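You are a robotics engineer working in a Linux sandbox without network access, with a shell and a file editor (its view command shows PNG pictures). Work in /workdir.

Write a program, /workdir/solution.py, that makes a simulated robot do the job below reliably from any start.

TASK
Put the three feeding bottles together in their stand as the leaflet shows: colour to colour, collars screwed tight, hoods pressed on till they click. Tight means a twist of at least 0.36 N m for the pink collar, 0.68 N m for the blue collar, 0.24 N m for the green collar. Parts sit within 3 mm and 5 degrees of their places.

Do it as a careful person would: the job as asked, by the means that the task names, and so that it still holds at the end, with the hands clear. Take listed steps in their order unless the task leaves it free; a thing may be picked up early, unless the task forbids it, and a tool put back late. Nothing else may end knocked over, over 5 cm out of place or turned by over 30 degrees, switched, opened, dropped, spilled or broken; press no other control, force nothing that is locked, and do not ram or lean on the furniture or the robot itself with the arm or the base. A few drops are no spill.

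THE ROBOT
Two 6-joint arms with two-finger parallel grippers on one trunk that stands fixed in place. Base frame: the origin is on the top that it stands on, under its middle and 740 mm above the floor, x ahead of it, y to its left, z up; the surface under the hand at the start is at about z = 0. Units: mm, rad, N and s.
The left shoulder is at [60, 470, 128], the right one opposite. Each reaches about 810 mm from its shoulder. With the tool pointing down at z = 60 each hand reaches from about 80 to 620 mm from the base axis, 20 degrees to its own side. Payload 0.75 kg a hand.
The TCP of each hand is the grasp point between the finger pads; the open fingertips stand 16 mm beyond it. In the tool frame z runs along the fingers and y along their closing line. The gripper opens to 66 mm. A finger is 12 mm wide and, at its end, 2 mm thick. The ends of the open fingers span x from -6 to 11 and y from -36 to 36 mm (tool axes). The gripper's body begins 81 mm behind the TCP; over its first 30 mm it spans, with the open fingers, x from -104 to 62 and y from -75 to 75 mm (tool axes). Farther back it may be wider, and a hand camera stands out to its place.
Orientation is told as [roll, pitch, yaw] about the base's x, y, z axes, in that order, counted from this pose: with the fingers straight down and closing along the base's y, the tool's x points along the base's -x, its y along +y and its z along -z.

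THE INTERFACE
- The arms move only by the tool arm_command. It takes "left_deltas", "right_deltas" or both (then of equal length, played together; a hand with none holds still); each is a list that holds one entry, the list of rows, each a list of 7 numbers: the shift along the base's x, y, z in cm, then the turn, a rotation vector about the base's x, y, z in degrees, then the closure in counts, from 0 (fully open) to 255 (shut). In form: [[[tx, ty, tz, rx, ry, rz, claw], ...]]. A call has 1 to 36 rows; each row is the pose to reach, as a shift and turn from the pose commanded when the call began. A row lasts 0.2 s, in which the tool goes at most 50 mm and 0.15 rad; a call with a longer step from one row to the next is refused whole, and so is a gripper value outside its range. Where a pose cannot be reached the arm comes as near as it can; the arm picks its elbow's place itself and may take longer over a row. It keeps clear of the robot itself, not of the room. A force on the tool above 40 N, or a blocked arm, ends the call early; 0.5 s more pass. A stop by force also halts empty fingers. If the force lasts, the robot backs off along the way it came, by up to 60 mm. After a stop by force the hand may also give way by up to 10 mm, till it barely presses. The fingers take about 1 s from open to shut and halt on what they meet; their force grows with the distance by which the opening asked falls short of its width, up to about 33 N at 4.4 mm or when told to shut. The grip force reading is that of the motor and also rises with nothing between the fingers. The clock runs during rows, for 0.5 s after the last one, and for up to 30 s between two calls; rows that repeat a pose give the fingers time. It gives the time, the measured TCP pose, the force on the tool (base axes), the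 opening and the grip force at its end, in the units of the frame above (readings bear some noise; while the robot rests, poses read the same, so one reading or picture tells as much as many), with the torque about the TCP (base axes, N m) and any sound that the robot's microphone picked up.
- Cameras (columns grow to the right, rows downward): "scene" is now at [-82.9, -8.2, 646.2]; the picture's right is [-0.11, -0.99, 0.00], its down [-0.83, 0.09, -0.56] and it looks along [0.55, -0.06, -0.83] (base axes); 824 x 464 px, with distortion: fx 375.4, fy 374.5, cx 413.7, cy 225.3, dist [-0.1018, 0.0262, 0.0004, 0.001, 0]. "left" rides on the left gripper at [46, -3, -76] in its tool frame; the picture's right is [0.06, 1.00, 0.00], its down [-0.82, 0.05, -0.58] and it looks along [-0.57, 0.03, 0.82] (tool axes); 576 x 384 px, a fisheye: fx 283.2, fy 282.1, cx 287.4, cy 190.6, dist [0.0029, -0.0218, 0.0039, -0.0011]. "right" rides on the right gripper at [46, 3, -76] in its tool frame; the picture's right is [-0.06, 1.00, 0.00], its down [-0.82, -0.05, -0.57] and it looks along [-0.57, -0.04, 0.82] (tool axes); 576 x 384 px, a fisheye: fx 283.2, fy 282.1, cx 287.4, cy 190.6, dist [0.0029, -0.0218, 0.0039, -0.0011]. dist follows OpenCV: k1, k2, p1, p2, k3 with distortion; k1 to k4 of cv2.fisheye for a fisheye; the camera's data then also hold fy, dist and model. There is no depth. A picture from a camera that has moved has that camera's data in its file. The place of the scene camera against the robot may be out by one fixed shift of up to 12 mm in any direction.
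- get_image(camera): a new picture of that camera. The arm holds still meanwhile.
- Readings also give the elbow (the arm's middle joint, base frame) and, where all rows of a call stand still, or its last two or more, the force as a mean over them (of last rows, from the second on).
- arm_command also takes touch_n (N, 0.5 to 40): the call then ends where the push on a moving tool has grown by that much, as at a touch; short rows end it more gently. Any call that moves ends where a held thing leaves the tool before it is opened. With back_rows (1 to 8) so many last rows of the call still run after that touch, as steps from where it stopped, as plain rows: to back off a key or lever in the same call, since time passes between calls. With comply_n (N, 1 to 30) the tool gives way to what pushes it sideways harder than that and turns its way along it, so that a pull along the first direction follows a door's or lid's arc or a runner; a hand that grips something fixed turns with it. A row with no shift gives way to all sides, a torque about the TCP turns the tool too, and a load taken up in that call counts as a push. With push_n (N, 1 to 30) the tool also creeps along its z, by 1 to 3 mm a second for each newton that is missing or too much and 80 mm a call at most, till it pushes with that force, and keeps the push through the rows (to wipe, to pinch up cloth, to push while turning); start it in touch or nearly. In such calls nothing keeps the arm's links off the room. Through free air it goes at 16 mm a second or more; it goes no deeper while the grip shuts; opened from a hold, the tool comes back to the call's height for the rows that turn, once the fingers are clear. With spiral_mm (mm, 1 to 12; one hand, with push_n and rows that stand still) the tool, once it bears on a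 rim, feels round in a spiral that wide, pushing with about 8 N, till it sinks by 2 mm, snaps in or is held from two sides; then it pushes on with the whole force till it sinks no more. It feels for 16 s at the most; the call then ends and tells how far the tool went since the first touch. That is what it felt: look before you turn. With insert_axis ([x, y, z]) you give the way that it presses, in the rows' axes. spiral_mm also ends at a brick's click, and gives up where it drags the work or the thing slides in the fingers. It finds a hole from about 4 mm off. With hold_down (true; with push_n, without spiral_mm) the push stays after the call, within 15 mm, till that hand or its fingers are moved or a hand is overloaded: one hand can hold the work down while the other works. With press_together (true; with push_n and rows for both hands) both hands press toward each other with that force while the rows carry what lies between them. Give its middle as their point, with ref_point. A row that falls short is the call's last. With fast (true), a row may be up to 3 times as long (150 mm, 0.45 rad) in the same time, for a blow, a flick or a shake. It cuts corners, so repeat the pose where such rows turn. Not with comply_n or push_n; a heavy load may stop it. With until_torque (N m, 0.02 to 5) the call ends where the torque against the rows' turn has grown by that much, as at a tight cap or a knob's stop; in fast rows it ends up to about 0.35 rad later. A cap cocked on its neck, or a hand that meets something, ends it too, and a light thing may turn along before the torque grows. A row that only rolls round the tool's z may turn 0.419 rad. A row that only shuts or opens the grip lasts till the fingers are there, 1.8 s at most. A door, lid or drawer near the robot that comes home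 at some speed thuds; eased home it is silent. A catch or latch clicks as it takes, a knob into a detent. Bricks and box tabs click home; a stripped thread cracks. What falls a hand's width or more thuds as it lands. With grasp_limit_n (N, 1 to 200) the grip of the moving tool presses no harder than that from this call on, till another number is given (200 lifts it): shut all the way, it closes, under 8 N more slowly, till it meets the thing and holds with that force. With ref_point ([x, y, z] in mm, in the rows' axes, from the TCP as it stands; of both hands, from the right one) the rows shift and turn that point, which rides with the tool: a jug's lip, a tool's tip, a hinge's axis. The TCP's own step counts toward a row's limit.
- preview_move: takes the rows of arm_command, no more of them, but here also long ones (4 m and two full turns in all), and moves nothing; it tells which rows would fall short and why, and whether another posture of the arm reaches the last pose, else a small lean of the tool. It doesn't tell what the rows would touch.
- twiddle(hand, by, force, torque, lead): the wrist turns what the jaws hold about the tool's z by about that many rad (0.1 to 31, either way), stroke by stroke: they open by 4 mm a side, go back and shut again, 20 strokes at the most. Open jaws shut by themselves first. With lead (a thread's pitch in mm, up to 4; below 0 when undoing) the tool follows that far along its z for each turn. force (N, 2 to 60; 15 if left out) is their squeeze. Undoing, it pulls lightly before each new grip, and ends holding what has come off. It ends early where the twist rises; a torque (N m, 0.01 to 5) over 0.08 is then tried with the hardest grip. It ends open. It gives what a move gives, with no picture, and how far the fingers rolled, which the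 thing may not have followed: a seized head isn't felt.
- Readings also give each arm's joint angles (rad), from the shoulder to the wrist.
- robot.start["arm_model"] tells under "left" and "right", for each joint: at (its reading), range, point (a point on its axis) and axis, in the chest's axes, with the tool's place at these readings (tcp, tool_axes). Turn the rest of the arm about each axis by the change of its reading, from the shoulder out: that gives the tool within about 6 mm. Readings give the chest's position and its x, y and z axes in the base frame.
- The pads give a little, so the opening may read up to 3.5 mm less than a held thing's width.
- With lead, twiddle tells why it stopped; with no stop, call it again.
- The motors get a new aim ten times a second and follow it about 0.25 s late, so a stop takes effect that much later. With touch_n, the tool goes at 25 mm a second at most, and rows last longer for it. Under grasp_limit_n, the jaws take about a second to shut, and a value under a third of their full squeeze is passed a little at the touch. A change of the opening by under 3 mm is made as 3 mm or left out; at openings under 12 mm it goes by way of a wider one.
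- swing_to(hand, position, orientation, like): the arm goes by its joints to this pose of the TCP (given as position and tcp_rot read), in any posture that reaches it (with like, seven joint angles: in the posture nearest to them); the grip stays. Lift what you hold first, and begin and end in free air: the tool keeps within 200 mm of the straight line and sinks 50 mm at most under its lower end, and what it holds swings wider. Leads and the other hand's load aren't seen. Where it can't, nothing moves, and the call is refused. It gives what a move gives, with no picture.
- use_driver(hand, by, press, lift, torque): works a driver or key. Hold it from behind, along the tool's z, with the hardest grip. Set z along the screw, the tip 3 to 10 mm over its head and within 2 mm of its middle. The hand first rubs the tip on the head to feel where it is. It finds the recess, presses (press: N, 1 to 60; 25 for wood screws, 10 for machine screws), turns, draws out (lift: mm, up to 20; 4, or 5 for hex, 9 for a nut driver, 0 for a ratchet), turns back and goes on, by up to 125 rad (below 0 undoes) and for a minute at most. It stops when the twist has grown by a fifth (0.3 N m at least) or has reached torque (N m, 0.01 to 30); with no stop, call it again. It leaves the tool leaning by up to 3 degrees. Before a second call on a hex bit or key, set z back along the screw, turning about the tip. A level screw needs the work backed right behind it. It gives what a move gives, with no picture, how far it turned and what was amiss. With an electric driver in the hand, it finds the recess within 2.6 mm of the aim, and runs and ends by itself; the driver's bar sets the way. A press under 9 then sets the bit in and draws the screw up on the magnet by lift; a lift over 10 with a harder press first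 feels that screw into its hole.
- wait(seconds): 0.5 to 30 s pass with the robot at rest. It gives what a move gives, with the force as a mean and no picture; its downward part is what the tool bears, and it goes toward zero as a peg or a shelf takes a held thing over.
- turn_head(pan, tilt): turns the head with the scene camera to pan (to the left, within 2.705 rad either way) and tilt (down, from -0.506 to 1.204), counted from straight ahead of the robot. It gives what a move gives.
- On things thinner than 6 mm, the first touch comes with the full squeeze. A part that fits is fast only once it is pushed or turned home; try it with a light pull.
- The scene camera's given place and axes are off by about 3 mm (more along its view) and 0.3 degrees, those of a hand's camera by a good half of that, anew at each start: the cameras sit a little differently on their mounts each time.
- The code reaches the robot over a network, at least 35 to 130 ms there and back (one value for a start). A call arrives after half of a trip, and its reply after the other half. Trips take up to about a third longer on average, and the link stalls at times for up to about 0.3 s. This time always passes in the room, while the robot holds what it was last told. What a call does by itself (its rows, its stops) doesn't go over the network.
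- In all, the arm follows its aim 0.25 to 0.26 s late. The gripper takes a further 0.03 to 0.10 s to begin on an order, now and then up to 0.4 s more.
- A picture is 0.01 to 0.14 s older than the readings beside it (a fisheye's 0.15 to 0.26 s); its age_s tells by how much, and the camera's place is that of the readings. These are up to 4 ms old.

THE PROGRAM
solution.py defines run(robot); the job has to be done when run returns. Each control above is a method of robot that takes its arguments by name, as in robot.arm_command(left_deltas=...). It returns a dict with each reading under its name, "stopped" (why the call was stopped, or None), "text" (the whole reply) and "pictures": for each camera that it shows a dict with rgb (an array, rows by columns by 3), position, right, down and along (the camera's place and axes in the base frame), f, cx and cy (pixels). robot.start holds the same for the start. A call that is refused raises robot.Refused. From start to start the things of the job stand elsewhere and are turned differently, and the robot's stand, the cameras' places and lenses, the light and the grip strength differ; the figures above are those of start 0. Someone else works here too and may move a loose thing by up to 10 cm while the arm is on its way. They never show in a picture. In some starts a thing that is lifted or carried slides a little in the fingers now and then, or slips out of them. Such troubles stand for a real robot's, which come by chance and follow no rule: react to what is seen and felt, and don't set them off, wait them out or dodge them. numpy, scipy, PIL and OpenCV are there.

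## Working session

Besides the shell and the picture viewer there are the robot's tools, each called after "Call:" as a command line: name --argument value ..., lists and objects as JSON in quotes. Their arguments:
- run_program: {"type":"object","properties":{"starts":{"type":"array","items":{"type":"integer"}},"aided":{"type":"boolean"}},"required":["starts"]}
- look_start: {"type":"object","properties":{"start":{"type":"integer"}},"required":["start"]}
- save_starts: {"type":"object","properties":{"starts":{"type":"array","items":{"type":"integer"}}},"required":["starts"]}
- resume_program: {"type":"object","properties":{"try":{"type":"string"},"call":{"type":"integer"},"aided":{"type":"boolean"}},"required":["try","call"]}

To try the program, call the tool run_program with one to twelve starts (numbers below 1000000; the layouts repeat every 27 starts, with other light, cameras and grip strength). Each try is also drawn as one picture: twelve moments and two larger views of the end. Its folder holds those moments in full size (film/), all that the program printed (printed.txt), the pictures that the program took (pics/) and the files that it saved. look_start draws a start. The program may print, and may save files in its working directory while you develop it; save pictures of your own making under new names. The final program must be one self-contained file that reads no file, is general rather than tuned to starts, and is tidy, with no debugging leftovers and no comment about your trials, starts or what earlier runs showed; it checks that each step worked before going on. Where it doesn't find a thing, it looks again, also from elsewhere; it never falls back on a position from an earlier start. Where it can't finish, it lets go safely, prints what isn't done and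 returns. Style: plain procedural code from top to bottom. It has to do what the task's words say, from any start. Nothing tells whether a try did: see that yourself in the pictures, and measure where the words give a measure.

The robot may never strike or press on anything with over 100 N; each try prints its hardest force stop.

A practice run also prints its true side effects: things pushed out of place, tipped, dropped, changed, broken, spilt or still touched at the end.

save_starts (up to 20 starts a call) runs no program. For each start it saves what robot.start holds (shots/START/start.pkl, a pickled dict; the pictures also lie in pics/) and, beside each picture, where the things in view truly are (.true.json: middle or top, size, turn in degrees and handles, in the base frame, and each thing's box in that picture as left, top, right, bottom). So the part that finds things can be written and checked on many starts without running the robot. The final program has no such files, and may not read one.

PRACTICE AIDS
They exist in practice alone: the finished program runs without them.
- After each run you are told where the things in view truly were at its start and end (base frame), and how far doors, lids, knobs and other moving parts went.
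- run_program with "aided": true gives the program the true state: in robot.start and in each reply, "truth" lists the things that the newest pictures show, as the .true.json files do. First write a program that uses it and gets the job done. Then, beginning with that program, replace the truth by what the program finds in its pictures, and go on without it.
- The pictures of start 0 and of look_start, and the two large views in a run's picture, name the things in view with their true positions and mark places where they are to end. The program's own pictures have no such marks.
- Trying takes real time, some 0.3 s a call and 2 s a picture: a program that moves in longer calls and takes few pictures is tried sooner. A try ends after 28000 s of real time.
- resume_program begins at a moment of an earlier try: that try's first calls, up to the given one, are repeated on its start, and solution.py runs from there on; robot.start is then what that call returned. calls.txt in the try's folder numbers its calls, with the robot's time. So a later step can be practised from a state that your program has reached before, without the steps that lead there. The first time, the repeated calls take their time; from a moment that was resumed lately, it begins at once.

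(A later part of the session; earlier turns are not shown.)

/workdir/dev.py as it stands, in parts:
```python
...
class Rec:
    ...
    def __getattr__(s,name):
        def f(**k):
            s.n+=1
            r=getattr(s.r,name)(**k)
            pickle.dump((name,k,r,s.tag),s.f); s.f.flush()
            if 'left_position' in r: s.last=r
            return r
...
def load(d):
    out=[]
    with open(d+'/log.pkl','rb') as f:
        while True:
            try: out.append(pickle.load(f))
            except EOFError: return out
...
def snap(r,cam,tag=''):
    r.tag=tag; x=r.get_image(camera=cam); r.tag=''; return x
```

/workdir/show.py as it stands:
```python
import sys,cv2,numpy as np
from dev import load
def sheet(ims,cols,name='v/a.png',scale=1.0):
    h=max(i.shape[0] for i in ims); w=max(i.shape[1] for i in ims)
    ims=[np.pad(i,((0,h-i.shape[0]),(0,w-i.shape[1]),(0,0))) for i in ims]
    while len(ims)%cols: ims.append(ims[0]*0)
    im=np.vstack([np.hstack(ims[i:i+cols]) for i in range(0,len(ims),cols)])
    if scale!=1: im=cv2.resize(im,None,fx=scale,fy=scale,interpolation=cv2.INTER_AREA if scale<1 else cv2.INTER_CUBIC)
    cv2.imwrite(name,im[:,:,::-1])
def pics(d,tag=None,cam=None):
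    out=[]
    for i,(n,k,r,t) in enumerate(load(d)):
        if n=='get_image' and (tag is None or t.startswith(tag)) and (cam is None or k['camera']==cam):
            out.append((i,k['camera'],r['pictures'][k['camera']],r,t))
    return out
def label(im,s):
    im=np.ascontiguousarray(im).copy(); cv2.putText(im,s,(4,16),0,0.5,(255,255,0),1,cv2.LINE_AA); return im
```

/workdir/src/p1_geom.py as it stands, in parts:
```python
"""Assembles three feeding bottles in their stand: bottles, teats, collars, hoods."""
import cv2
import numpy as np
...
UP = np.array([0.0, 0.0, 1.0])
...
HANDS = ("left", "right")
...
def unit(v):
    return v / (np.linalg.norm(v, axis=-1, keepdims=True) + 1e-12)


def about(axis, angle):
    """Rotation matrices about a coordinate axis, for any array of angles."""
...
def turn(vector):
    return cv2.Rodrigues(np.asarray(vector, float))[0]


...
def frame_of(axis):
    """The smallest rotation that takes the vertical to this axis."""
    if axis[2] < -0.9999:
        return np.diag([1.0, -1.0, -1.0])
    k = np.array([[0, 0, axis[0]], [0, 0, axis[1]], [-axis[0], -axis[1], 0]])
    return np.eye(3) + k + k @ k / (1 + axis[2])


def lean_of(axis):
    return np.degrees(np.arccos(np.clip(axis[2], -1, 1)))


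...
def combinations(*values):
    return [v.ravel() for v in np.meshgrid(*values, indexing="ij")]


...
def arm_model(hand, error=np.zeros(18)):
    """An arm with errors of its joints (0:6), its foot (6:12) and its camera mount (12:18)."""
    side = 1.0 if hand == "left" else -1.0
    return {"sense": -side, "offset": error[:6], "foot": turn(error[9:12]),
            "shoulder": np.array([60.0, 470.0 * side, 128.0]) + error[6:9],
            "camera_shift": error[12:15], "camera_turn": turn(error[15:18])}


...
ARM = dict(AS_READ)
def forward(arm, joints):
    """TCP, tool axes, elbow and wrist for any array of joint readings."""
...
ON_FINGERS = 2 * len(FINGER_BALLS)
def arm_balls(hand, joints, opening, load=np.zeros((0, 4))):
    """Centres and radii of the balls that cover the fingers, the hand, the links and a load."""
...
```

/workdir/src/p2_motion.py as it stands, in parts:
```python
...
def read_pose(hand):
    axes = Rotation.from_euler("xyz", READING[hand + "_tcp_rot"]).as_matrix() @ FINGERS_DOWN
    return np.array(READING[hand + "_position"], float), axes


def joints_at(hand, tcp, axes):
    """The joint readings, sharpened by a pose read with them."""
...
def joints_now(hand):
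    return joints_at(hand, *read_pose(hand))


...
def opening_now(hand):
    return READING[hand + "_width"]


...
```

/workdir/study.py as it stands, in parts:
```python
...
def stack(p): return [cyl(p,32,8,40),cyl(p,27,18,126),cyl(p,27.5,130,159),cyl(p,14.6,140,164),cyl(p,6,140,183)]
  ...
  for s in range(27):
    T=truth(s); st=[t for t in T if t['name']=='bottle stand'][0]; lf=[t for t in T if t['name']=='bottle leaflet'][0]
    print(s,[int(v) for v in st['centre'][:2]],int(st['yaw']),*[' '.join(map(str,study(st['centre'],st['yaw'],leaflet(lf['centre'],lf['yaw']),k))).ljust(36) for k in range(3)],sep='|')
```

View /workdir/v/a.png

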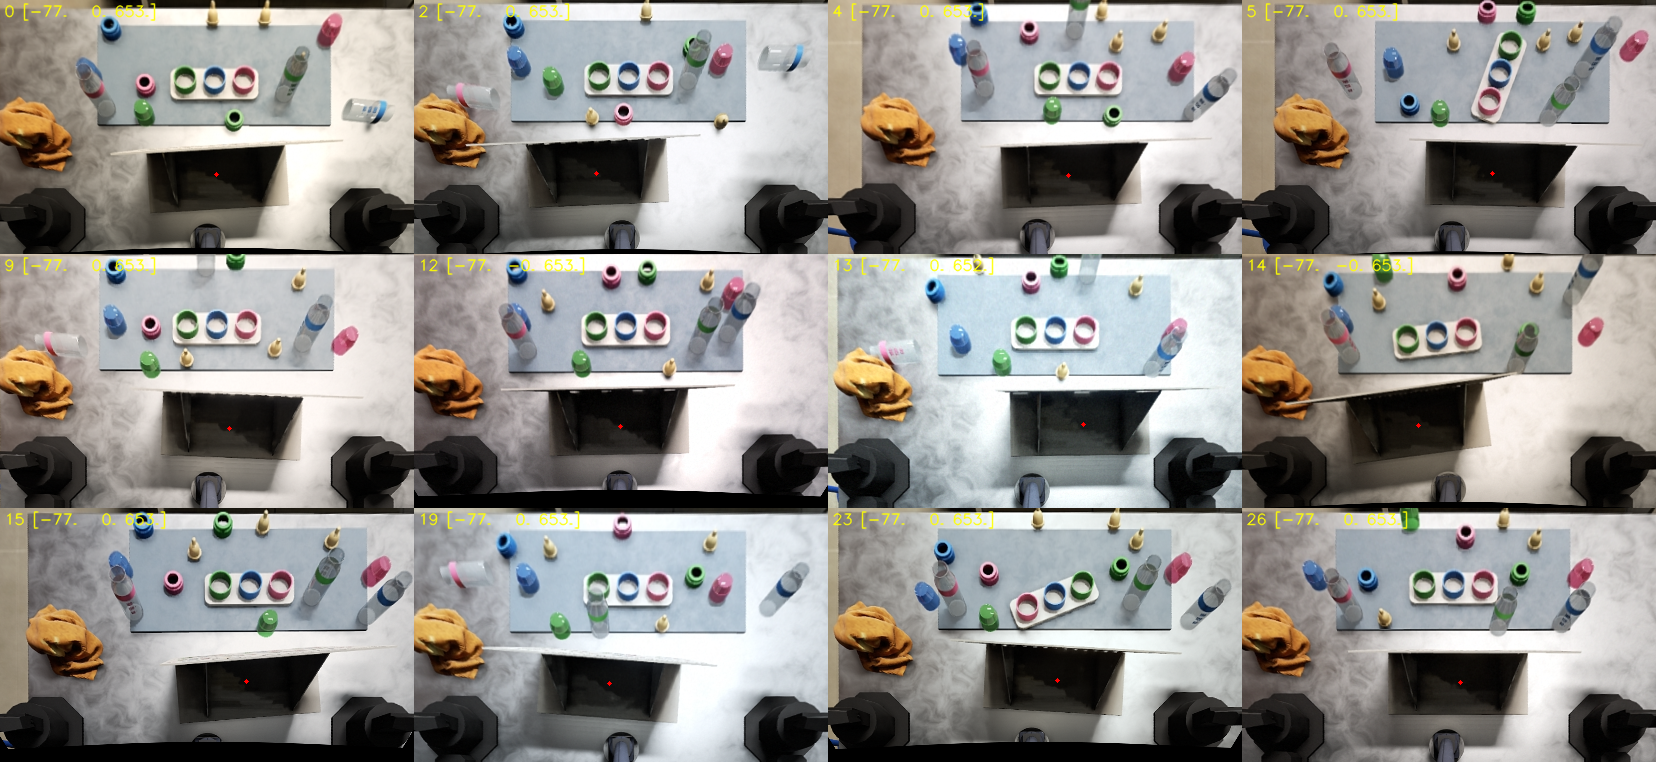

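View /workdir/v/b.png

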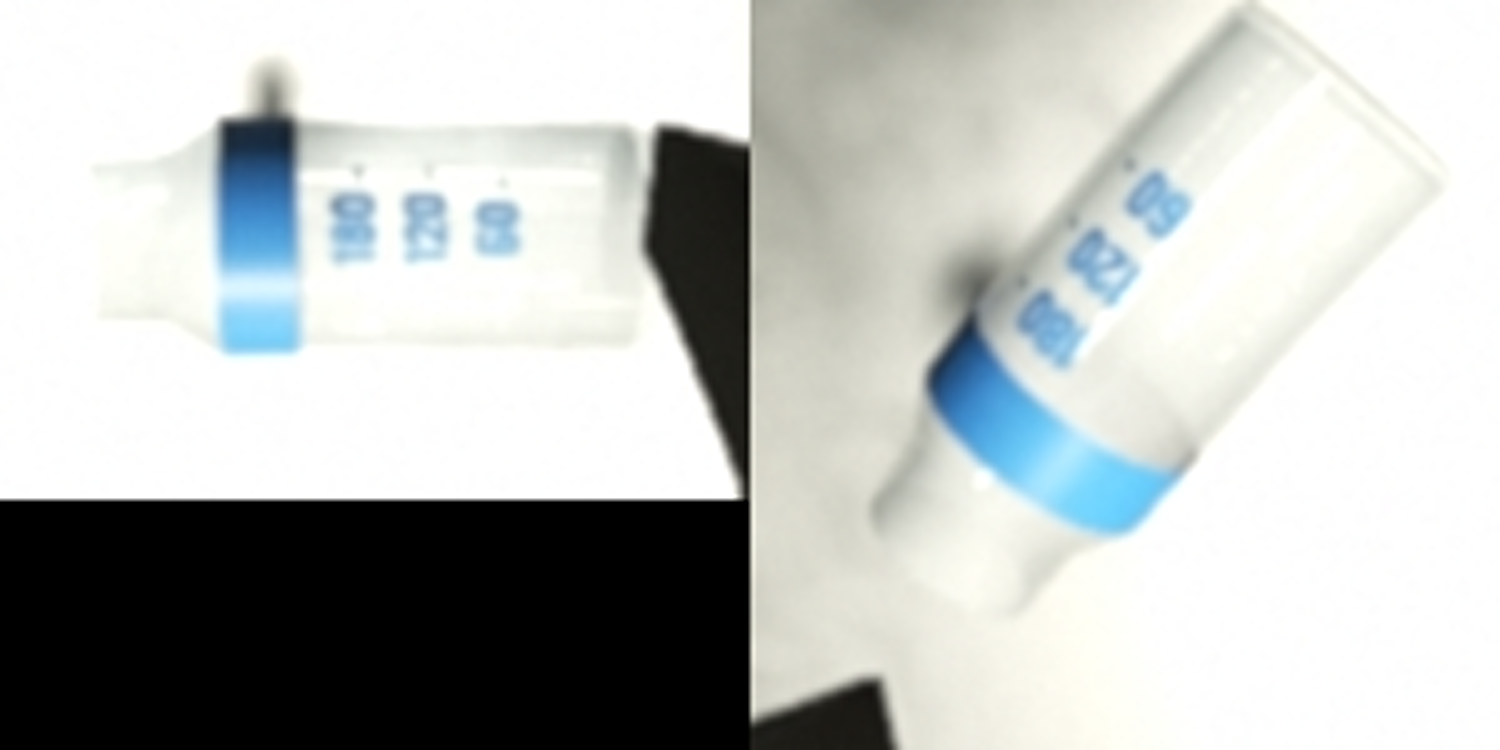

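```bash
cd /workdir; cat > src/p3_see.py <<'EOF'


# ---------------------------------------------------------------- shapes

COLOURS = ("pink", "blue", "green")
MAT_TOP, PLATE_TOP = 8.0, 18.0

# Cross-sections: radius and height above the foot, anticlockwise.
PROFILES = {kind: np.array(points, float) for kind, points in {
    "ring": [(28, 0), (32, 0), (32.1, 22), (28, 22)],
    "bottle": [(0, 0), (26.5, 0), (26.8, 8), (25.6, 42), (27, 77), (27, 94), (20.3, 107), (20.3, 125), (0, 125)],
    "teat": [(0, 0), (14, 0), (17, 4), (17, 6), (20, 6), (20.2, 9), (14.6, 9), (14.6, 21.3), (12.2, 27),
             (7.9, 31), (5.2, 33.3), (5.6, 40), (4.7, 44), (2.4, 46), (0, 46)],
    "collar": [(22, 0), (27.3, 0), (27.5, 16), (24, 16), (23.7, 22.7), (15.7, 23), (15.7, 17), (22, 17)],
    "hood": [(0, 0), (26.8, 0), (27, 27.5), (20.2, 46), (12.5, 48.5), (0, 48.5)]}.items()}
HEIGHT = {kind: p[:, 1].max() for kind, p in PROFILES.items()}
RADIUS = {kind: p[:, 0].max() for kind, p in PROFILES.items()}
BAND = (77.0, 94.0)     # the only coloured stretch of a bottle

THINGS = []     # each: kind, colour, foot, axis, and the ring that it is seated over, if any
ROOM = {}       # the mat, the leaflet and the cloth


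def middle_of(thing):
    return thing["foot"] + thing["axis"] * HEIGHT[thing["kind"]] / 2


def name_of(thing):
    return thing["colour"] + " " + thing["kind"]


def lowest_point(kind, axis):
    """Height of the lowest point of a thing above its foot."""
    radius, height = PROFILES[kind].T
    return np.min(height * axis[2] - radius * np.hypot(axis[0], axis[1]))


def hull_points(thing):
    angles = np.arange(12) * np.pi / 6
    local = np.concatenate([np.column_stack([r * np.cos(angles), r * np.sin(angles), np.full(12, z)])
                            for r, z in PROFILES[thing["kind"]] if r > 0])
    return local @ frame_of(thing["axis"]).T + thing["foot"]


@lru_cache(None)
def section_image(kind):
    image = np.zeros((600, 160), np.uint8)
    cv2.fillPoly(image, [np.round((PROFILES[kind] + [0, 2]) * 4).astype(np.int32)], 1)
    return cv2.erode(image, np.ones((3, 3), np.uint8)).astype(bool)


def inside(kind, points):
    radius = np.minimum(np.hypot(points[..., 0], points[..., 1]) * 4 + 0.5, 159).astype(int)
    return section_image(kind)[np.clip((points[..., 2] + 2) * 4 + 0.5, 0, 599).astype(int), radius]


@lru_cache(None)
def outline(kind, elevation_step, distance_step):
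    """The outline seen from an eye in the thing's xz plane: points, outward normals, which are coloured."""
    distance, elevation = np.exp(distance_step / 12), np.radians(3 * elevation_step)
    eye = distance * np.array([np.cos(elevation), 0, np.sin(elevation)]) + UP * HEIGHT[kind] / 2
    step = np.clip(distance / 130, 1.5, 4)
    corners = PROFILES[kind]
    sides = np.roll(corners, -1, 0) - corners
    normals = unit(sides[:, ::-1] * [1, -1])
    pieces = []
    for i, (r, z) in enumerate(corners):
        angle = np.linspace(0, 2 * np.pi, int(2 * np.pi * r / step), endpoint=False)
        ring = np.column_stack([np.cos(angle), np.sin(angle), 0 * angle])
        before, after = (n[0] * (ring @ eye - r) + n[1] * (eye[2] - z) > 0 for n in normals[[i - 1, i]])
        band_edge = kind == "bottle" and z in BAND
        if band_edge:
            ring, out = ring[ring @ eye - r > 0.15 * eye[0]], np.array([0, z - np.mean(BAND)])
        else:
            ring, out = ring[(before != after) & (sides[i - 1] @ normals[i] < 0)], normals[i - 1] + normals[i]
        pieces.append((ring * r + z * UP, np.cross(UP, ring), ring * out[0] + out[1] * UP, band_edge))
        graze = (r * normals[i, 0] - normals[i, 1] * (eye[2] - z)) / (normals[i, 0] * eye[0] + 1e-9)
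        if normals[i, 0] > 0.05 and abs(graze) < 1:
            count = max(1, int(np.linalg.norm(sides[i]) / step))
            for way in (1, -1):
                u = np.array([graze, way * np.sqrt(1 - graze ** 2), 0])
                run = np.tile(u * sides[i, 0] + sides[i, 1] * UP, (count, 1))
                points = u * r + z * UP + (np.arange(count)[:, None] + 0.5) / count * run
                pieces.append((points, run, 0 * run + u * normals[i, 0] + normals[i, 1] * UP, z == BAND[0]))
    points, runs, outs = (np.concatenate([p[k] for p in pieces]) for k in range(3))
    coloured = np.concatenate([np.full(len(p[0]), p[3] or kind != "bottle") for p in pieces])
    across = unit(np.cross(eye - points, runs))
    across *= np.sign(np.sum(across * outs, 1))[:, None]
    depths = np.concatenate([np.arange(1, 70, 1.5), -np.arange(1, 70, 1.5)])[:, None]
    hidden = inside(kind, (points + 0.3 * unit(outs))[:, None] + unit(eye - points)[:, None] * depths).any(1)
    keep = ~hidden | (coloured & (kind == "bottle"))
    return points[keep], across[keep], coloured[keep]


# ---------------------------------------------------------------- cameras

MOUNT = {}      # per hand: its camera's place and axes in the tool frame, as told
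GAINS = {}      # per camera: the white balance
ERRORS = np.zeros(42)
ERRORS_OF = {"left": slice(0, 18), "right": slice(18, 36), "scene": slice(36, 42)}
ARM_SPREAD = np.concatenate([np.radians([1, 1, 1, 3, 2, 4]), [3, 3, 2], [0.009] * 3, [1.5] * 3, [0.003] * 3])
ERROR_SPREAD = np.concatenate([ARM_SPREAD, ARM_SPREAD, [6] * 3, [0.006] * 3])


def told_pose(picture):
    u, _, v = np.linalg.svd(np.array([picture["right"], picture["down"], picture["along"]], float).T)
    return np.array(picture["position"], float), u @ v


def hand_camera(hand, arm, joints):
    tcp, axes = forward(arm, joints)[:2]
    return tcp + axes @ (MOUNT[hand][0] + arm["camera_shift"]), axes @ arm["camera_turn"] @ MOUNT[hand][1]


def camera_pose(view, errors):
    """Where a picture was truly taken from, given the errors of arms and cameras."""
    camera = view["camera"]
    error = errors[ERRORS_OF[camera]]
    if camera == "scene":
        return view["told"][0] + error[:3], turn(error[3:]) @ view["told"][1]
    return hand_camera(camera, arm_model(camera, error), view["joints"])


def project(view, points):
    x, y, z = np.moveaxis((points - view["place"]) @ view["axes"], -1, 0)
    k = view["dist"]
    if view["fisheye"]:
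        r = np.hypot(x, y) + 1e-9
        angle = np.arctan2(r, z)
        a = np.minimum(angle, 1.5) ** 2
        gain = angle * (1 + a * (k[0] + a * (k[1] + a * (k[2] + a * k[3])))) / r
        flat = [x * gain, y * gain]
    else:
        x, y = x / np.maximum(z, 1), y / np.maximum(z, 1)
        a = np.minimum(x * x + y * y, 4)
        gain = 1 + a * (k[0] + a * (k[1] + a * k[4]))
        flat = [x * gain + 2 * k[2] * x * y + k[3] * (a + 2 * x * x),
                y * gain + k[2] * (a + 2 * y * y) + 2 * k[3] * x * y]
    return np.stack(flat, -1) * view["focal"] + view["centre"]


def point_at(view, pixel, height):
    """Where the ray through a pixel comes down to a height; None if it doesn't."""
    aim = pixel
    for _ in range(8):
        flat = (aim - view["centre"]) / view["focal"]
        r = np.linalg.norm(flat) + 1e-9
        ray = view["axes"] @ np.append(flat, r / np.tan(r) if view["fisheye"] else 1)
        aim = aim + pixel - project(view, view["place"] + 100 * ray)
    if ray[2] > -0.15 or view["place"][2] < height:
        return None
    return view["place"] + ray * (height - view["place"][2]) / ray[2]


def sample(image, pixels):
    flat = pixels.reshape(-1, pixels.shape[-2], 2).astype(np.float32)
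    values = cv2.remap(image, flat[..., 0], flat[..., 1], cv2.INTER_LINEAR, borderMode=cv2.BORDER_REPLICATE)
    return values.reshape(pixels.shape[:-1] + image.shape[2:]).astype(np.float32)


def colour_share(view, rgb, colour):
    """How surely these values are of a colour, from 0 to 1."""
    r, g, b = np.moveaxis(rgb * GAINS[view["camera"]], -1, 0)
    top = np.maximum(np.maximum(r, g), b) + 25
    tests = {"pink": lambda: [(r - g, 0.08, 0.22), (b - g, -0.04, 0.03)],
             "green": lambda: [(g - np.maximum(r, b), 0.04, 0.2)],
             "blue": lambda: [(b - r, 0.22, 0.42), (b - g, 0.02, 0.08)],
             "latex": lambda: [(g - b, 0.06, 0.17), (r - g, -0.03, 0.02), (r - g, 0.3, 0.2)],
             "orange": lambda: [(r - g, 0.2, 0.3), (g - b, 0.1, 0.2)]}[colour]()
    return np.prod([np.clip((v / top - none) / (full - none), 0, 1) for v, none, full in tests], 0)


def take_view(robot, camera):
    """A new picture, with the pixels marked that the arms leave free."""
    picture = robot.get_image(camera=camera)["pictures"][camera]
    view = {"camera": camera, "rgb": cv2.GaussianBlur(np.ascontiguousarray(picture["rgb"]), (0, 0), 0.7),
            "told": told_pose(picture), "fisheye": picture["model"] == "fisheye", "dist": picture["dist"],
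            "focal": np.array([picture["f"], picture["fy"]]), "centre": np.array([picture["cx"], picture["cy"]])}
    if camera in HANDS:
        axes = view["told"][1] @ MOUNT[camera][1].T
        view["joints"] = joints_at(camera, view["told"][0] - axes @ MOUNT[camera][0], axes)
    view["place"], view["axes"] = camera_pose(view, ERRORS)
    covered = np.zeros(view["rgb"].shape[:2], np.uint8)
    for hand in HANDS:
        centres, radii = arm_balls(hand, joints_now(hand), opening_now(hand))
        if hand == camera:
            centres, radii = centres[:ON_FINGERS], radii[:ON_FINGERS]
        sizes = 1.25 * view["focal"][0] * (radii + 2) / np.linalg.norm(centres - view["place"], axis=1) + 8
        for pixel, size in zip(np.clip(project(view, centres), -5000, 5000), sizes):
            cv2.circle(covered, (int(pixel[0]), int(pixel[1])), int(size), 1, -1)
    if view["fisheye"]:
        rows, columns = np.indices(covered.shape)
        covered |= np.hypot(columns - view["centre"][0], rows - view["centre"][1]) > 230
    view["free"] = cv2.dilate(covered & (view["rgb"].max(2) < 48), np.ones((7, 7), np.uint8)) == 0
    view["free"][:3], view["free"][-3:], view["free"][:, :3], view["free"][:, -3:] = False, False, False, False
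    return view


# ---------------------------------------------------------------- fitting shapes to pictures

def seen_outline(view, thing):
    """The part of a thing's outline that a picture can show, and how much of the whole that is."""
    frame = frame_of(thing["axis"])
    eye = (view["place"] - middle_of(thing)) @ frame
    distance = max(np.linalg.norm(eye), 45)
    frame = frame @ about(2, np.arctan2(eye[1], eye[0]))
    points, across, coloured = outline(
        thing["kind"], round(np.degrees(np.arcsin(eye[2] / distance)) / 3), round(12 * np.log(distance)))
    points, across = points @ frame.T + thing["foot"], across @ frame.T
    pixels, beside = project(view, np.stack([points, points + 0.1 * across]))
    spots = np.clip(np.round(pixels), 0, np.array(view["free"].shape[::-1]) - 1).astype(int)
    keep = view["free"][spots[:, 1], spots[:, 0]]
    others = [t for t in THINGS if t is not thing] if keep.any() else []
    if others:
        rays, sight = unit(view["place"] - points), unit(view["place"] - middle_of(thing))
        offsets = np.array([middle_of(t) for t in others]) - middle_of(thing)
        depths = offsets @ sight
        misses = np.linalg.norm(offsets - depths[:, None] * sight, axis=1)
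        for other, depth, miss in zip(others, depths, misses):
            half, alike = 20 + HEIGHT[other["kind"]] / 2, other["colour"] == thing["colour"]
            if miss < half + 20 + HEIGHT[thing["kind"]] / 2 and depth < distance and (alike or depth > -2 * half):
                steps = np.sum((middle_of(other) - points) * rays, 1)[:, None] + np.arange(-half, half, 2.5)
                local = (points[:, None] + steps[..., None] * rays[:, None] - other["foot"]) @ frame_of(other["axis"])
                keep &= ~(inside(other["kind"], local) & ((steps > 1) | (alike and other["kind"] != "bottle"))).any(1)
    return {"points": points[keep], "across": across[keep], "coloured": coloured[keep], "pixels": pixels[keep],
            "normals": unit(beside - pixels)[keep], "scale": 10 * np.linalg.norm(beside - pixels, axis=1)[keep],
            "share": np.sum(keep & coloured) / max(coloured.sum(), 25)}


def find_edges(view, thing, line, reach):
    """For each outline point: how far outward the picture's edge lies (px), and how clear it is."""
    reach = np.clip(reach * np.median(line["scale"]), 1.8, 22)
    t = np.arange(-reach - 2.5, reach + 2.6, 0.5)
    rgb = sample(view["rgb"], line["pixels"][:, None] + t[:, None] * line["normals"][:, None])
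    share = colour_share(view, rgb, thing["colour"])
    slope = np.linalg.norm(rgb[:, 6:-2] - rgb[:, 2:-6], axis=2) / 2
    drop = np.where(line["coloured"][:, None], np.clip(share[:, :-8] - share[:, 8:], 0, 1), 0.35)
    t = t[4:-4]
    peak = (slope[:, 1:-1] >= slope[:, :-2]) & (slope[:, 1:-1] > slope[:, 2:])
    merit = peak * (drop * np.sqrt(np.minimum(slope, 30)) * np.exp(-0.5 * (t / reach) ** 2))[:, 1:-1]
    i, j = np.arange(len(slope)), merit.argmax(1) + 1
    a, b, c = slope[i, j - 1], slope[i, j], slope[i, j + 1]
    clarity = drop[i, j] * np.minimum(b / np.where(line["coloured"], 10, 7), 1) * (merit.max(1) > 0)
    offsets = t[j] + 0.25 * (a - c) / np.minimum(a - 2 * b + c, -1e-6)
    return np.where(clarity > 0.15, offsets, 0), np.where(clarity > 0.15, np.minimum(1.5 * clarity, 1), 0)


def support(things, views):
    """Which share of the things' visible outline the pictures bear out, and how many outlines' worth they show."""
    scores, weights = [0.0], [1e-9]
    for view in views:
        for thing in things:
            line = seen_outline(view, thing)
            if line["share"] > 0.12:
                offsets, clarity = find_edges(view, thing, line, 2)
                found = (clarity > 0) & (np.abs(offsets) < 0.7 + 0.7 * line["scale"])
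                glass = ~line["coloured"]
                score = found[~glass].mean()
                scores.append(score * (0.7 + 0.4 * found[glass].mean()) if glass.any() else score)
                weights.append(line["share"] * np.clip(np.median(line["scale"]), 0.3, 1))
    return np.average(scores, weights=weights), sum(weights)


def best_shift(view, things, reach):
    """The shift in the picture (px) that lays the things' outlines best on their colours, and how well."""
    steps = np.linspace(-reach, reach, 2 * min(int(reach / 1.5), 24) + 1)
    shifts = np.column_stack(combinations(steps, steps))[:, None]
    total, count = np.zeros(len(shifts)), 0
    for thing in things:
        line = seen_outline(view, thing)
        chosen = np.flatnonzero(line["coloured"])[::max(1, line["coloured"].sum() // 40)]
        if len(chosen) > 8:
            if thing["colour"] not in view:
                view[thing["colour"]] = (255 * colour_share(view, view["rgb"], thing["colour"])).astype(np.uint8)
            pixels, off = line["pixels"][chosen] + shifts, line["normals"][chosen] * (1.5 + reach / 24)
            total += (sample(view[thing["colour"]], pixels - off) - sample(view[thing["colour"]], pixels + off)).sum(1)
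            count += 255 * len(chosen)
    best = np.argmax(total * np.exp(-0.15 * np.sum(shifts[:, 0] ** 2, 1) / reach ** 2))
    return shifts[best, 0], total[best] / max(count, 1)


def move_things(things, shift, rotation=np.eye(3), pivot=np.zeros(3)):
    for thing in things:
        thing["foot"] = pivot + rotation @ (thing["foot"] - pivot) + shift
        thing["axis"] = rotation @ thing["axis"]


def slide_to_colours(view, things, reach):
    """Slides things level, by up to reach (mm), to where a picture shows their colours."""
    middle = np.mean([t["foot"] + t["axis"] * colour_height(t["kind"]) for t in things], 0)
    shift, merit = best_shift(view, things, reach * view["focal"][0] / np.linalg.norm(middle - view["place"]))
    point = point_at(view, project(view, middle) + shift, middle[2])
    if point is None:
        return 0.0
    move_things(things, point - middle)
    return merit


def colour_height(kind):
    return np.mean(BAND) if kind == "bottle" else 0.45 * HEIGHT[kind]


def camera_slopes(view):
    """How the world seems to shift and turn in a picture with each of the errors."""
    if "slopes" not in view:
        view["slopes"] = np.zeros((6, len(ERRORS)))
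        place, axes = camera_pose(view, ERRORS)
        for i in range(len(ERRORS))[ERRORS_OF[view["camera"]]]:
            p, r = camera_pose(view, ERRORS + 1e-5 * (np.arange(len(ERRORS)) == i))
            spin = (r @ axes.T)[[2, 0, 1], [1, 2, 0]]
            view["slopes"][:, i] = -np.concatenate([p - place + np.cross(place, spin), spin]) / 1e-5
    return view["slopes"]


def robust_step(rows, misses, weights, tolerance, spread, so_far):
    """A least-squares step that heeds the prior spread and discounts misses beyond the tolerance."""
    step = np.zeros(len(spread))
    for slack in (3, 1.5, 1, 1):
        weighted = rows.T * (weights / (1 + ((misses - rows @ step) / (slack * tolerance)) ** 2))
        step = np.linalg.solve(weighted @ rows + np.diag(spread ** -2.0), weighted @ misses - so_far / spread ** 2)
    return step


def correct_cameras(step, views):
    ERRORS[:] += step
    for hand in HANDS:
        ARM[hand] = arm_model(hand, ERRORS[ERRORS_OF[hand]].copy())
    for view in views:
        view["place"], view["axes"] = camera_pose(view, ERRORS)


def adjust(bodies, views, reaches, calibrate=False):
    """Fits rigid bodies, and if asked the arms' errors, to the edges in the pictures.

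    A body is its things, the spread of its shift (mm) and turn (degrees), and the axes of that spread.
    """
    spread = np.concatenate([np.array(body[1]) * np.repeat([1, np.pi / 180], 3) for body in bodies])
    so_far = np.zeros(len(spread))
    if calibrate:
        spread, so_far = np.append(spread, ERROR_SPREAD), np.append(so_far, ERRORS)
    for reach in reaches:
        terms = []
        pivots = [np.mean([t["foot"] + t["axis"] * min(colour_height(t["kind"]), 40) for t in b[0]], 0) for b in bodies]
        for i, (things, _, axes) in enumerate(bodies):
            for view, thing in product(views, things):
                line = seen_outline(view, thing)
                if line["share"] < 0.1:
                    continue
                offsets, clarity = find_edges(view, thing, line, reach)
                if clarity[line["coloured"]].mean() < 0.2:
                    continue
                push = line["across"] * line["scale"][:, None]
                rows = np.zeros((len(push), len(spread)))
                rows[:, 6 * i:6 * i + 6] = np.hstack([push @ axes, np.cross(line["points"] - pivots[i], push) @ axes])
                if calibrate:
                    rows[:, -len(ERRORS):] = np.hstack([push, np.cross(line["points"], push)]) @ camera_slopes(view)
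                noise = 0.35 + 0.2 * line["scale"]
                terms.append((rows, offsets, clarity ** 2 / noise ** 2 * min(1, 20 / len(push)), noise * (0.7 + reach / 3)))
        if not terms:
            return
        step = robust_step(*map(np.concatenate, zip(*terms)), spread, so_far)
        so_far += step
        for i, (things, _, axes) in enumerate(bodies):
            move_things(things, axes @ step[6 * i:6 * i + 3], turn(axes @ step[6 * i + 3:6 * i + 6]), pivots[i])
        if calibrate:
            correct_cameras(step[-len(ERRORS):], views)
EOF
cat > src/p4_find.py <<'EOF'


# ---------------------------------------------------------------- finding things

TABLE = np.array([[230, -660], [720, 660]])     # where things are looked for
GRID = np.stack(np.meshgrid(np.arange(-30, 720, 3.0), np.arange(-660, 660, 3.0), indexing="ij"), -1)
LEVEL = np.eye(3)


def top_view(view, height):
    """The picture laid out on GRID at a height."""
    return sample(view["rgb"], project(view, np.dstack([GRID, np.full(GRID.shape[:2], height)])))


def find_rectangle(image, half):
    """Centre and axes of the rectangle of this half size that stands out brightest in a top view."""
    size = int(np.hypot(*half) / 3) + 6
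    spots = np.stack(np.meshgrid(*[3.0 * np.arange(-size, size + 1)] * 2, indexing="ij"), -1)
    found = []
    for yaw in np.radians(np.arange(-20, 20.1, 1.25)):
        beyond = np.max(np.abs(spots @ about(2, yaw)[:2, :2]) - half, -1)
        inner, outer = (beyond > -9) & (beyond < 0), (beyond > 0) & (beyond < 9)
        merit = cv2.filter2D(image, -1, (inner / inner.sum() - outer / outer.sum()).astype(np.float32))
        found.append((merit.max(), yaw, np.unravel_index(merit.argmax(), merit.shape)))
    _, yaw, spot = max(found)
    return np.append(GRID[spot], 0), about(2, yaw)


def on_mat(point):
    """How far inside the mat's edge a point lies."""
    centre, axes, half = ROOM["mat"]
    return np.min(half[:2] - np.abs((point - centre) @ axes)[..., :2], -1)


def floor_at(point):
    return MAT_TOP if on_mat(point) > 0 else 0.0


def find_room(view):
    """Finds the mat, the leaflet on its dark base and the cloth in the scene picture."""
    rgb = top_view(view, MAT_TOP) + 10
    half = np.array([150.0, 350.0, MAT_TOP])
    blueness = np.log(rgb[..., 2] / rgb[..., 0])
    ROOM["mat"] = (*find_rectangle(np.clip(blueness - np.median(blueness), -0.05, 0.2), half[:2]), half)
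    centre, axes = find_rectangle(-np.log(np.clip(top_view(view, 2).mean(2), 35, 170)), np.array([96.0, 210.0]))
    ROOM["leaflet"] = (centre + axes @ [18.5, 0, 133], axes @ about(1, np.radians(-30)), np.array([4, 212, 155]))
    ROOM["easel"] = (centre + axes @ [-40, 0, 110], axes, np.array([56, 212, 110]))
    orange = colour_share(view, top_view(view, 45), "orange") > 0.5
    count, labels, stats, _ = cv2.connectedComponentsWithStats(cv2.morphologyEx(
        orange.astype(np.uint8), cv2.MORPH_OPEN, np.ones((5, 5), np.uint8)))
    spots = [GRID[labels == i].mean(0) for i in range(1, count) if stats[i, 4] > 1000]
    ROOM["cloth"] = [[*spot, h / 2, 0, 0, 1, r, h / 2] for spot in spots for r, h in ((105, 30), (85, 75), (62, 112))]


def balance_white(views):
    """Sets each camera's gains so that the mat has the same colour in all of them."""
    centre, axes, half = ROOM["mat"]
    points = centre + (np.stack(combinations(np.linspace(-1, 1, 12), np.linspace(-1, 1, 24), [1.2]), 1) * half * 0.8) @ axes.T
    for camera in {view["camera"] for view in views}:
        values = []
        for view in (v for v in views if v["camera"] == camera):
            pixels = project(view, points)
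            values.append(sample(view["rgb"], pixels)[np.all(np.abs(pixels - view["centre"]) < view["centre"], 1)])
        values = np.concatenate(values)
        values = values[(values.min(1) > 60) & (values.max(1) < 245)]
        if len(values) > 30:
            GAINS[camera] = (np.array([0.9, 1, 1.1]) / np.median(values / values[:, 1:2], 0)).astype(np.float32)


def missing():
    """Kind and colour of all that isn't known at present."""
    wanted = [(kind, colour) for kind in ("ring", "bottle", "collar", "hood") for colour in COLOURS]
    wanted += [("teat", "latex")] * 3
    for thing in THINGS:
        wanted.remove((thing["kind"], thing["colour"]))
    return wanted


def loose_blobs(view, colour):
    """Size (mm2) and centre pixel of each patch of a colour over the table that no known thing explains."""
    mask = ((colour_share(view, view["rgb"], colour) > 0.45) & view["free"]).astype(np.uint8)
    centre, axes, half = ROOM["leaflet"]
    sheet = centre + (np.stack(combinations([0], np.linspace(-1, 1, 9), np.linspace(-1, 1, 9)), 1) * half) @ axes.T
    if view["fisheye"]:
        sheet = project(view, sheet).reshape(9, 9, 2)
        for i, j in product(range(8), range(8)):
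            if np.ptp(sheet[i:i + 2, j:j + 2], axis=(0, 1)).max() < 200:
                cv2.fillConvexPoly(mask, cv2.convexHull(sheet[i:i + 2, j:j + 2].reshape(4, 2).astype(np.int32)), 0)
    for thing in THINGS:
        if thing["colour"] == colour and (middle_of(thing) - view["place"]) @ view["axes"][:, 2] > 0:
            hull = cv2.convexHull(np.round(project(view, hull_points(thing))).astype(np.int32))
            cv2.fillConvexPoly(mask, hull, 0)
            cv2.polylines(mask, [hull], True, 0, 6)
    _, _, stats, pixels = cv2.connectedComponentsWithStats(mask)
    blobs = []
    for area, pixel in zip(stats[1:, 4], pixels[1:]):
        point = point_at(view, pixel, 45) if area > 25 else None
        if point is not None and np.all((point[:2] > TABLE[0] - 40) & (point[:2] < TABLE[1] + 70)):
            size = area * (np.linalg.norm(point - view["place"]) / view["focal"][0]) ** 2
            if 200 < size < 12000:
                blobs.append((size, pixel))
    return blobs


def postures(kind, fallen):
    """The axes with which a thing may stand or lie."""
    rise = {"bottle": 0.0, "teat": -0.2, "collar": 0.0, "hood": 0.0}.get(kind)
    if kind == "ring" or not (fallen or kind == "bottle"):
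        return [UP]
    return [UP] + [-UP] * fallen + [unit(np.array([np.cos(a), np.sin(a), rise])) for a in np.arange(12) * np.pi / 6]


def views_of(thing, views, count=6):
    """The pictures that show a thing best."""
    merit = [seen_outline(v, thing)["share"] / np.linalg.norm(middle_of(thing) - v["place"]) for v in views]
    return [views[i] for i in np.argsort(merit)[::-1][:count] if merit[i] > 0]


def free_body(thing):
    return [thing], [8, 8, 3, 1, 1, 1] if thing["kind"] == "ring" else [8, 8, 4, 10, 10, 10], LEVEL


def clashes(thing):
    """Whether a supposed thing would be where a known one is, or off the table."""
    middle = middle_of(thing)
    rest = thing["foot"][2] + lowest_point(thing["kind"], thing["axis"]) - (10 if thing["kind"] == "ring" else 0)
    return (np.any(middle[:2] < TABLE[0]) or np.any(middle[:2] > TABLE[1]) or not -9 < rest < 24
            or any(np.linalg.norm(middle - middle_of(t)) < 28 for t in THINGS if t is not thing))


def explain_blob(view, pixel, colour, views, fallen):
    """The missing thing, in the pose, that fits a patch of colour best; with its support."""
    guesses = []
    for kind in sorted({kind for kind, c in missing() if c == colour}):
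        for axis in postures(kind, fallen):
            foot_height = (PLATE_TOP if kind == "ring" else 6) - lowest_point(kind, axis)
            point = point_at(view, pixel, foot_height + axis[2] * colour_height(kind))
            if point is not None:
                guess = {"kind": kind, "colour": colour, "axis": axis, "foot": point - axis * colour_height(kind), "ring": None}
                guesses.append((slide_to_colours(view, [guess], 24), guess))
    best = 0.0, None
    for merit, guess in sorted(guesses, key=lambda g: -g[0])[:8 if fallen else 5]:
        near = views_of(guess, views, 5) if merit > 0.15 else []
        if not near:
            continue
        adjust([free_body(guess)], near, (7, 4, 3, 2))
        rivals = [guess]
        if guess["kind"] == "bottle" and lean_of(guess["axis"]) > 45:
            rivals.append(dict(guess, foot=guess["foot"] + guess["axis"] * sum(BAND), axis=-guess["axis"]))
        for rival in rivals:
            score, seen = support([rival], near)
            score *= min(1, 0.55 + seen)
            if score > best[0] and not clashes(rival):
                best = score, rival
    return best


def search(views, fallen=False):
    """Adds to THINGS whatever of the missing things these pictures show."""
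    for colour in COLOURS + ("latex",):
        tried = []
        for enough in (0.72, 0.6, 0.5):
            for view in views:
                fresh = True
                while fresh and any(c == colour for _, c in missing()):
                    fresh = False
                    for _, pixel in sorted(loose_blobs(view, colour), key=lambda b: -b[0]):
                        known = [t for t in tried if t[0] is view and np.linalg.norm(t[1] - pixel) < 3]
                        score, thing = known[0][2] if known else explain_blob(view, pixel, colour, views, fallen)
                        tried.append((view, pixel, (score, thing)))
                        if score > enough and (thing["kind"], colour) in missing() and not clashes(thing):
                            THINGS.append(thing)
                            fresh = True
                            break


def rest_body(thing):
    """A thing as a body for fitting; one that stands flat is put straight and kept so."""
    flat = lean_of(thing["axis"]) < 4 and abs(on_mat(thing["foot"])) > 6
    if thing["kind"] == "ring" or (flat and abs(thing["foot"][2] - floor_at(thing["foot"])) < 6):
        height = PLATE_TOP if thing["kind"] == "ring" else floor_at(thing["foot"])
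        thing["foot"] = np.append(middle_of(thing)[:2], height)
        thing["axis"] = UP
        return [thing], [8, 8, 0.4, 0.4, 0.4, 0.4], LEVEL
    return [thing], [8, 8, 3, 6, 6, 6], LEVEL


def aim_cameras(views):
    """A first estimate of the arms' errors, from where the hands' pictures show the things' colours."""
    for reach in (45, 14):
        rows, misses = [], []
        for view, thing in product(views, THINGS):
            point = thing["foot"] + thing["axis"] * colour_height(thing["kind"])
            if view["fisheye"] and np.linalg.norm(point - view["place"]) < 520 and seen_outline(view, thing)["share"] > 0.6:
                shift, merit = best_shift(view, [thing], reach)
                if merit > 0.3:
                    push = (project(view, point + 0.1 * np.eye(3)) - project(view, point)).T / 0.1
                    rows.append(np.hstack([push, np.cross(point, push)]) @ camera_slopes(view))
                    misses.append(shift)
        if rows:
            correct_cameras(robust_step(np.vstack(rows), np.concatenate(misses), 1 / 60, reach / 5, ERROR_SPREAD, ERRORS), views)


def calibrate(views):
    """Finds all things, and with them the errors of the arms and cameras; views[0] is the scene's."""
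    GAINS.update({camera: np.ones(3, np.float32) for camera in ERRORS_OF})
    find_room(views[0])
    balance_white(views)
    search(views[:1])
    aim_cameras(views)
    adjust([free_body(t) for t in THINGS], views, (7, 5, 3), calibrate=True)
    THINGS[:] = [t for t in THINGS if support([t], views_of(t, views))[0] > 0.6]
    search(views)
    adjust([free_body(t) for t in THINGS], views, (3, 2), calibrate=True)
    find_room(views[0])
    adjust([rest_body(t) for t in THINGS], views, (3, 2, 2), calibrate=True)
EOF
sed -i 's/^import cv2$/from functools import lru_cache\nfrom itertools import product\n\nimport cv2/' src/p1_geom.py
cat > lib.py <<'EOF'
import glob,sys,time,json,pickle,os
sys.path.insert(0,'/workdir')
def fresh(upto='9'):
    G={}
    for f in sorted(glob.glob('/workdir/src/p[0-9]*.py')):
        if os.path.basename(f)[1]<=upto: exec(compile(open(f).read(),f,'exec'),G)
    class M: pass
    m=M(); m.__dict__=G; return m
import numpy as np,cv2
from dev import load
from show import sheet,label
def start_truth(s):
    seen={}
    for c in ['scene','left','right']:
        for t in json.load(open(f'/workdir/shots/{s%27}/pics/000_{c}.true.json'))['things']: seen.setdefault((t['name'],tuple(t.get('centre',[0]))),t)
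    return list(seen.values())
class One:
    def __init__(s,r): s.r=r
    def get_image(s,camera): return s.r
def log_views(m,L,lo=0,hi=10**9):
    V=[]; st=L[0][2]; m.READING.update(st)
    if not m.MOUNT:
      for h in m.HANDS:
        p,R=m.read_pose(h); cp,cR=m.told_pose(st['pictures'][h]); m.MOUNT[h]=((cp-p)@R,R.T@cR)
    for i,(n,k,r,t) in enumerate(L):
        if 'left_position' in r: m.READING.update(r)
        if n=='get_image' and lo<=i<=hi: v=m.take_view(One(r),k['camera']); v['i']=i; v['truth']=r.get('truth'); v['tag']=t; V.append(v)
    return V
def draw(m,v,things=None,scale=1):
    im=cv2.resize(v['rgb'],None,fx=scale,fy=scale,interpolation=cv2.INTER_CUBIC)
    for th in (things if things is not None else m.THINGS):
        l=m.seen_outline(v,th)
        for x,c in zip(l['pixels'],l['coloured']): cv2.circle(im,tuple(np.round(((x+.5)*scale-.5)*16).astype(int)),8,(255,255,0) if c else (255,0,0),-1,cv2.LINE_AA,4)
    return im
def truth_points(T):
    out=[]
    for t in T:
        if 'size' not in t: continue
        n=t['name']; c=np.array(t['centre'],float)
        if n=='bottle stand':
            d=np.array([np.cos(np.radians(t['yaw'])),np.sin(np.radians(t['yaw'])),0])
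            out+=[(col+' ring',c+85*k*d+[0,0,5],0) for k,col in((-1,'pink'),(0,'blue'),(1,'green'))]
        elif n.split()[-1] in('teat','collar','hood','bottle'): out.append((n.replace('feeding ',''),c,t['tilt']))
    return out
def compare(m,T,things=None):
    rows=[]
    for n,c,tilt in truth_points(T):
        cand=[t for t in (things or m.THINGS) if m.name_of(t)==n]
        if not cand: rows.append((n,None,None)); continue
        t=min(cand,key=lambda t:np.linalg.norm(m.middle_of(t)-c)); rows.append((n,m.middle_of(t)-c,m.lean_of(t['axis'])-tilt))
    return rows
EOF
cat > tv.py <<'EOF'
from lib import *
for s in [int(a) for a in sys.argv[1:]] or [0,2,4,5,9,12,13,14,15,19,23,26]:
    m=fresh('4'); L=load(f'runs/018_start{s}'); t0=time.process_time(); V=log_views(m,L,0,41); t1=time.process_time()
    m.calibrate(V); t2=time.process_time(); T=start_truth(s); R=compare(m,T)
    E=np.array([r[1] for r in R if r[1] is not None]); med=np.median(E,0)
    lf=[t for t in T if t['name']=='bottle leaflet'][0]; mt=[t for t in T if t['name']=='bottle mat'][0]; sh=[t for t in T if 'shirt' in t['name']]
    print(s,'t %.1f %.1f'%(t1-t0,t2-t1),'missing',m.missing(),'off',med.round(1),'sd',(E-med).std(0).round(1),'leaf',(m.ROOM['easel'][0]-m.ROOM['easel'][1]@[-40,0,110]-lf['centre'])[:2].round(0),round(np.degrees(np.arcsin(m.ROOM['easel'][1][1,0]))+90-lf['yaw']),'mat',(m.ROOM['mat'][0]-mt['centre'])[:2].round(0),'cloth',[(np.array(c[:2])-sh[0]['centre'][:2]).round(0) for c in m.ROOM['cloth'][::3]] if sh else '')
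    print('    ',[(n,(e-med).round(1).tolist(),round(a)) for n,e,a in R if e is not None and (np.linalg.norm(e-med)>2.5 or abs(a)>3)],'support',sorted((round(float(m.support([t],m.views_of(t,V))[0]),2),m.name_of(t)) for t in m.THINGS)[:3])
    pickle.dump((m.ERRORS,m.THINGS,m.ROOM,m.GAINS,m.MOUNT),open(f'/tmp/cal{s}.pkl','wb'))
EOF
python3 tv.py 0 12
```

```text
0 t 0.3 15.0 missing [] off [-1.2  1.9  0. ] sd [50.3 22.4  4.4] leaf [-15.  -3.] 1 mat [-4.  2.] cloth []
     [('pink bottle', [-3.3, 0.0, -0.3], 0), ('latex teat', [1.1, 1.3, -2.2], 15), ('blue bottle', [3.8, -1.6, 1.3], 1), ('pink hood', [3.6, -0.2, -0.4], 0), ('blue collar', [-140.6, 62.7, 13.4], 14), ('blue hood', [134.4, -60.0, -10.4], 16)] support [(0.59, 'green bottle'), (0.64, 'latex teat'), (0.69, 'blue hood')]
12 t 0.2 12.4 missing [] off [ 5.5  1.  -0. ] sd [53.8  3.6  4.9] leaf [10.  4.] -1 mat [5. 2.] cloth []
     [('blue collar', [-148.4, -9.1, 13.1], 4), ('blue hood', [146.1, 10.3, -13.6], 35), ('green collar', [0.2, 0.3, 0.7], 6)] support [(0.51, 'blue hood'), (0.63, 'green bottle'), (0.69, 'latex teat')]
```

```bash
cd /workdir; cat > t8.py <<'EOF'
from lib import *
s=int(sys.argv[1]); m=fresh('4'); L=load(f'runs/018_start{s}'); V=log_views(m,L,0,41)
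m.GAINS.update({c:np.ones(3,np.float32) for c in m.ERRORS_OF})
t=time.process_time()
def tick(x):
    global t; print(x,round(time.process_time()-t,1)); t=time.process_time()
m.find_room(V[0]); tick('room'); m.balance_white(V); print(m.GAINS); m.search(V[:1]); tick('search')
for th in m.THINGS: print(m.name_of(th),m.middle_of(th).round(),round(m.lean_of(th['axis'])),np.round(m.support([th],V[:1]),2))
a=draw(m,V[0],scale=3)[400:1000,350:2200]
cs=np.dstack([m.colour_share(V[0],V[0]['rgb'],c) for c in('pink','green','blue')])+m.colour_share(V[0],V[0]['rgb'],'latex')[...,None]*[1,1,0]+m.colour_share(V[0],V[0]['rgb'],'orange')[...,None]*[1,1,1]
b=cv2.resize((np.clip(cs,0,1)*255).astype(np.uint8),None,fx=3,fy=3)[400:1000,350:2200]
sheet([a,b],1)
EOF
python3 t8.py 0
```

```text
room 0.6
{'left': array([0.952, 1.   , 1.083], dtype=float32), 'right': array([0.961, 1.   , 1.106], dtype=float32), 'scene': array([0.931, 1.   , 1.118], dtype=float32)}
search 0.7
pink hood [ 606. -356.   27.] 1 [1.   0.33]
pink bottle [ 430. -102.   36.] 80 [0.74 0.47]
blue bottle [398. -19.  68.] 5 [0.73 0.51]
blue hood [604. 276.  30.] 10 [0.65 0.33]
green hood [368. 183.  27.] 4 [0.9  0.39]
green bottle [398.  56.  68.] 5 [0.81 0.51]
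```

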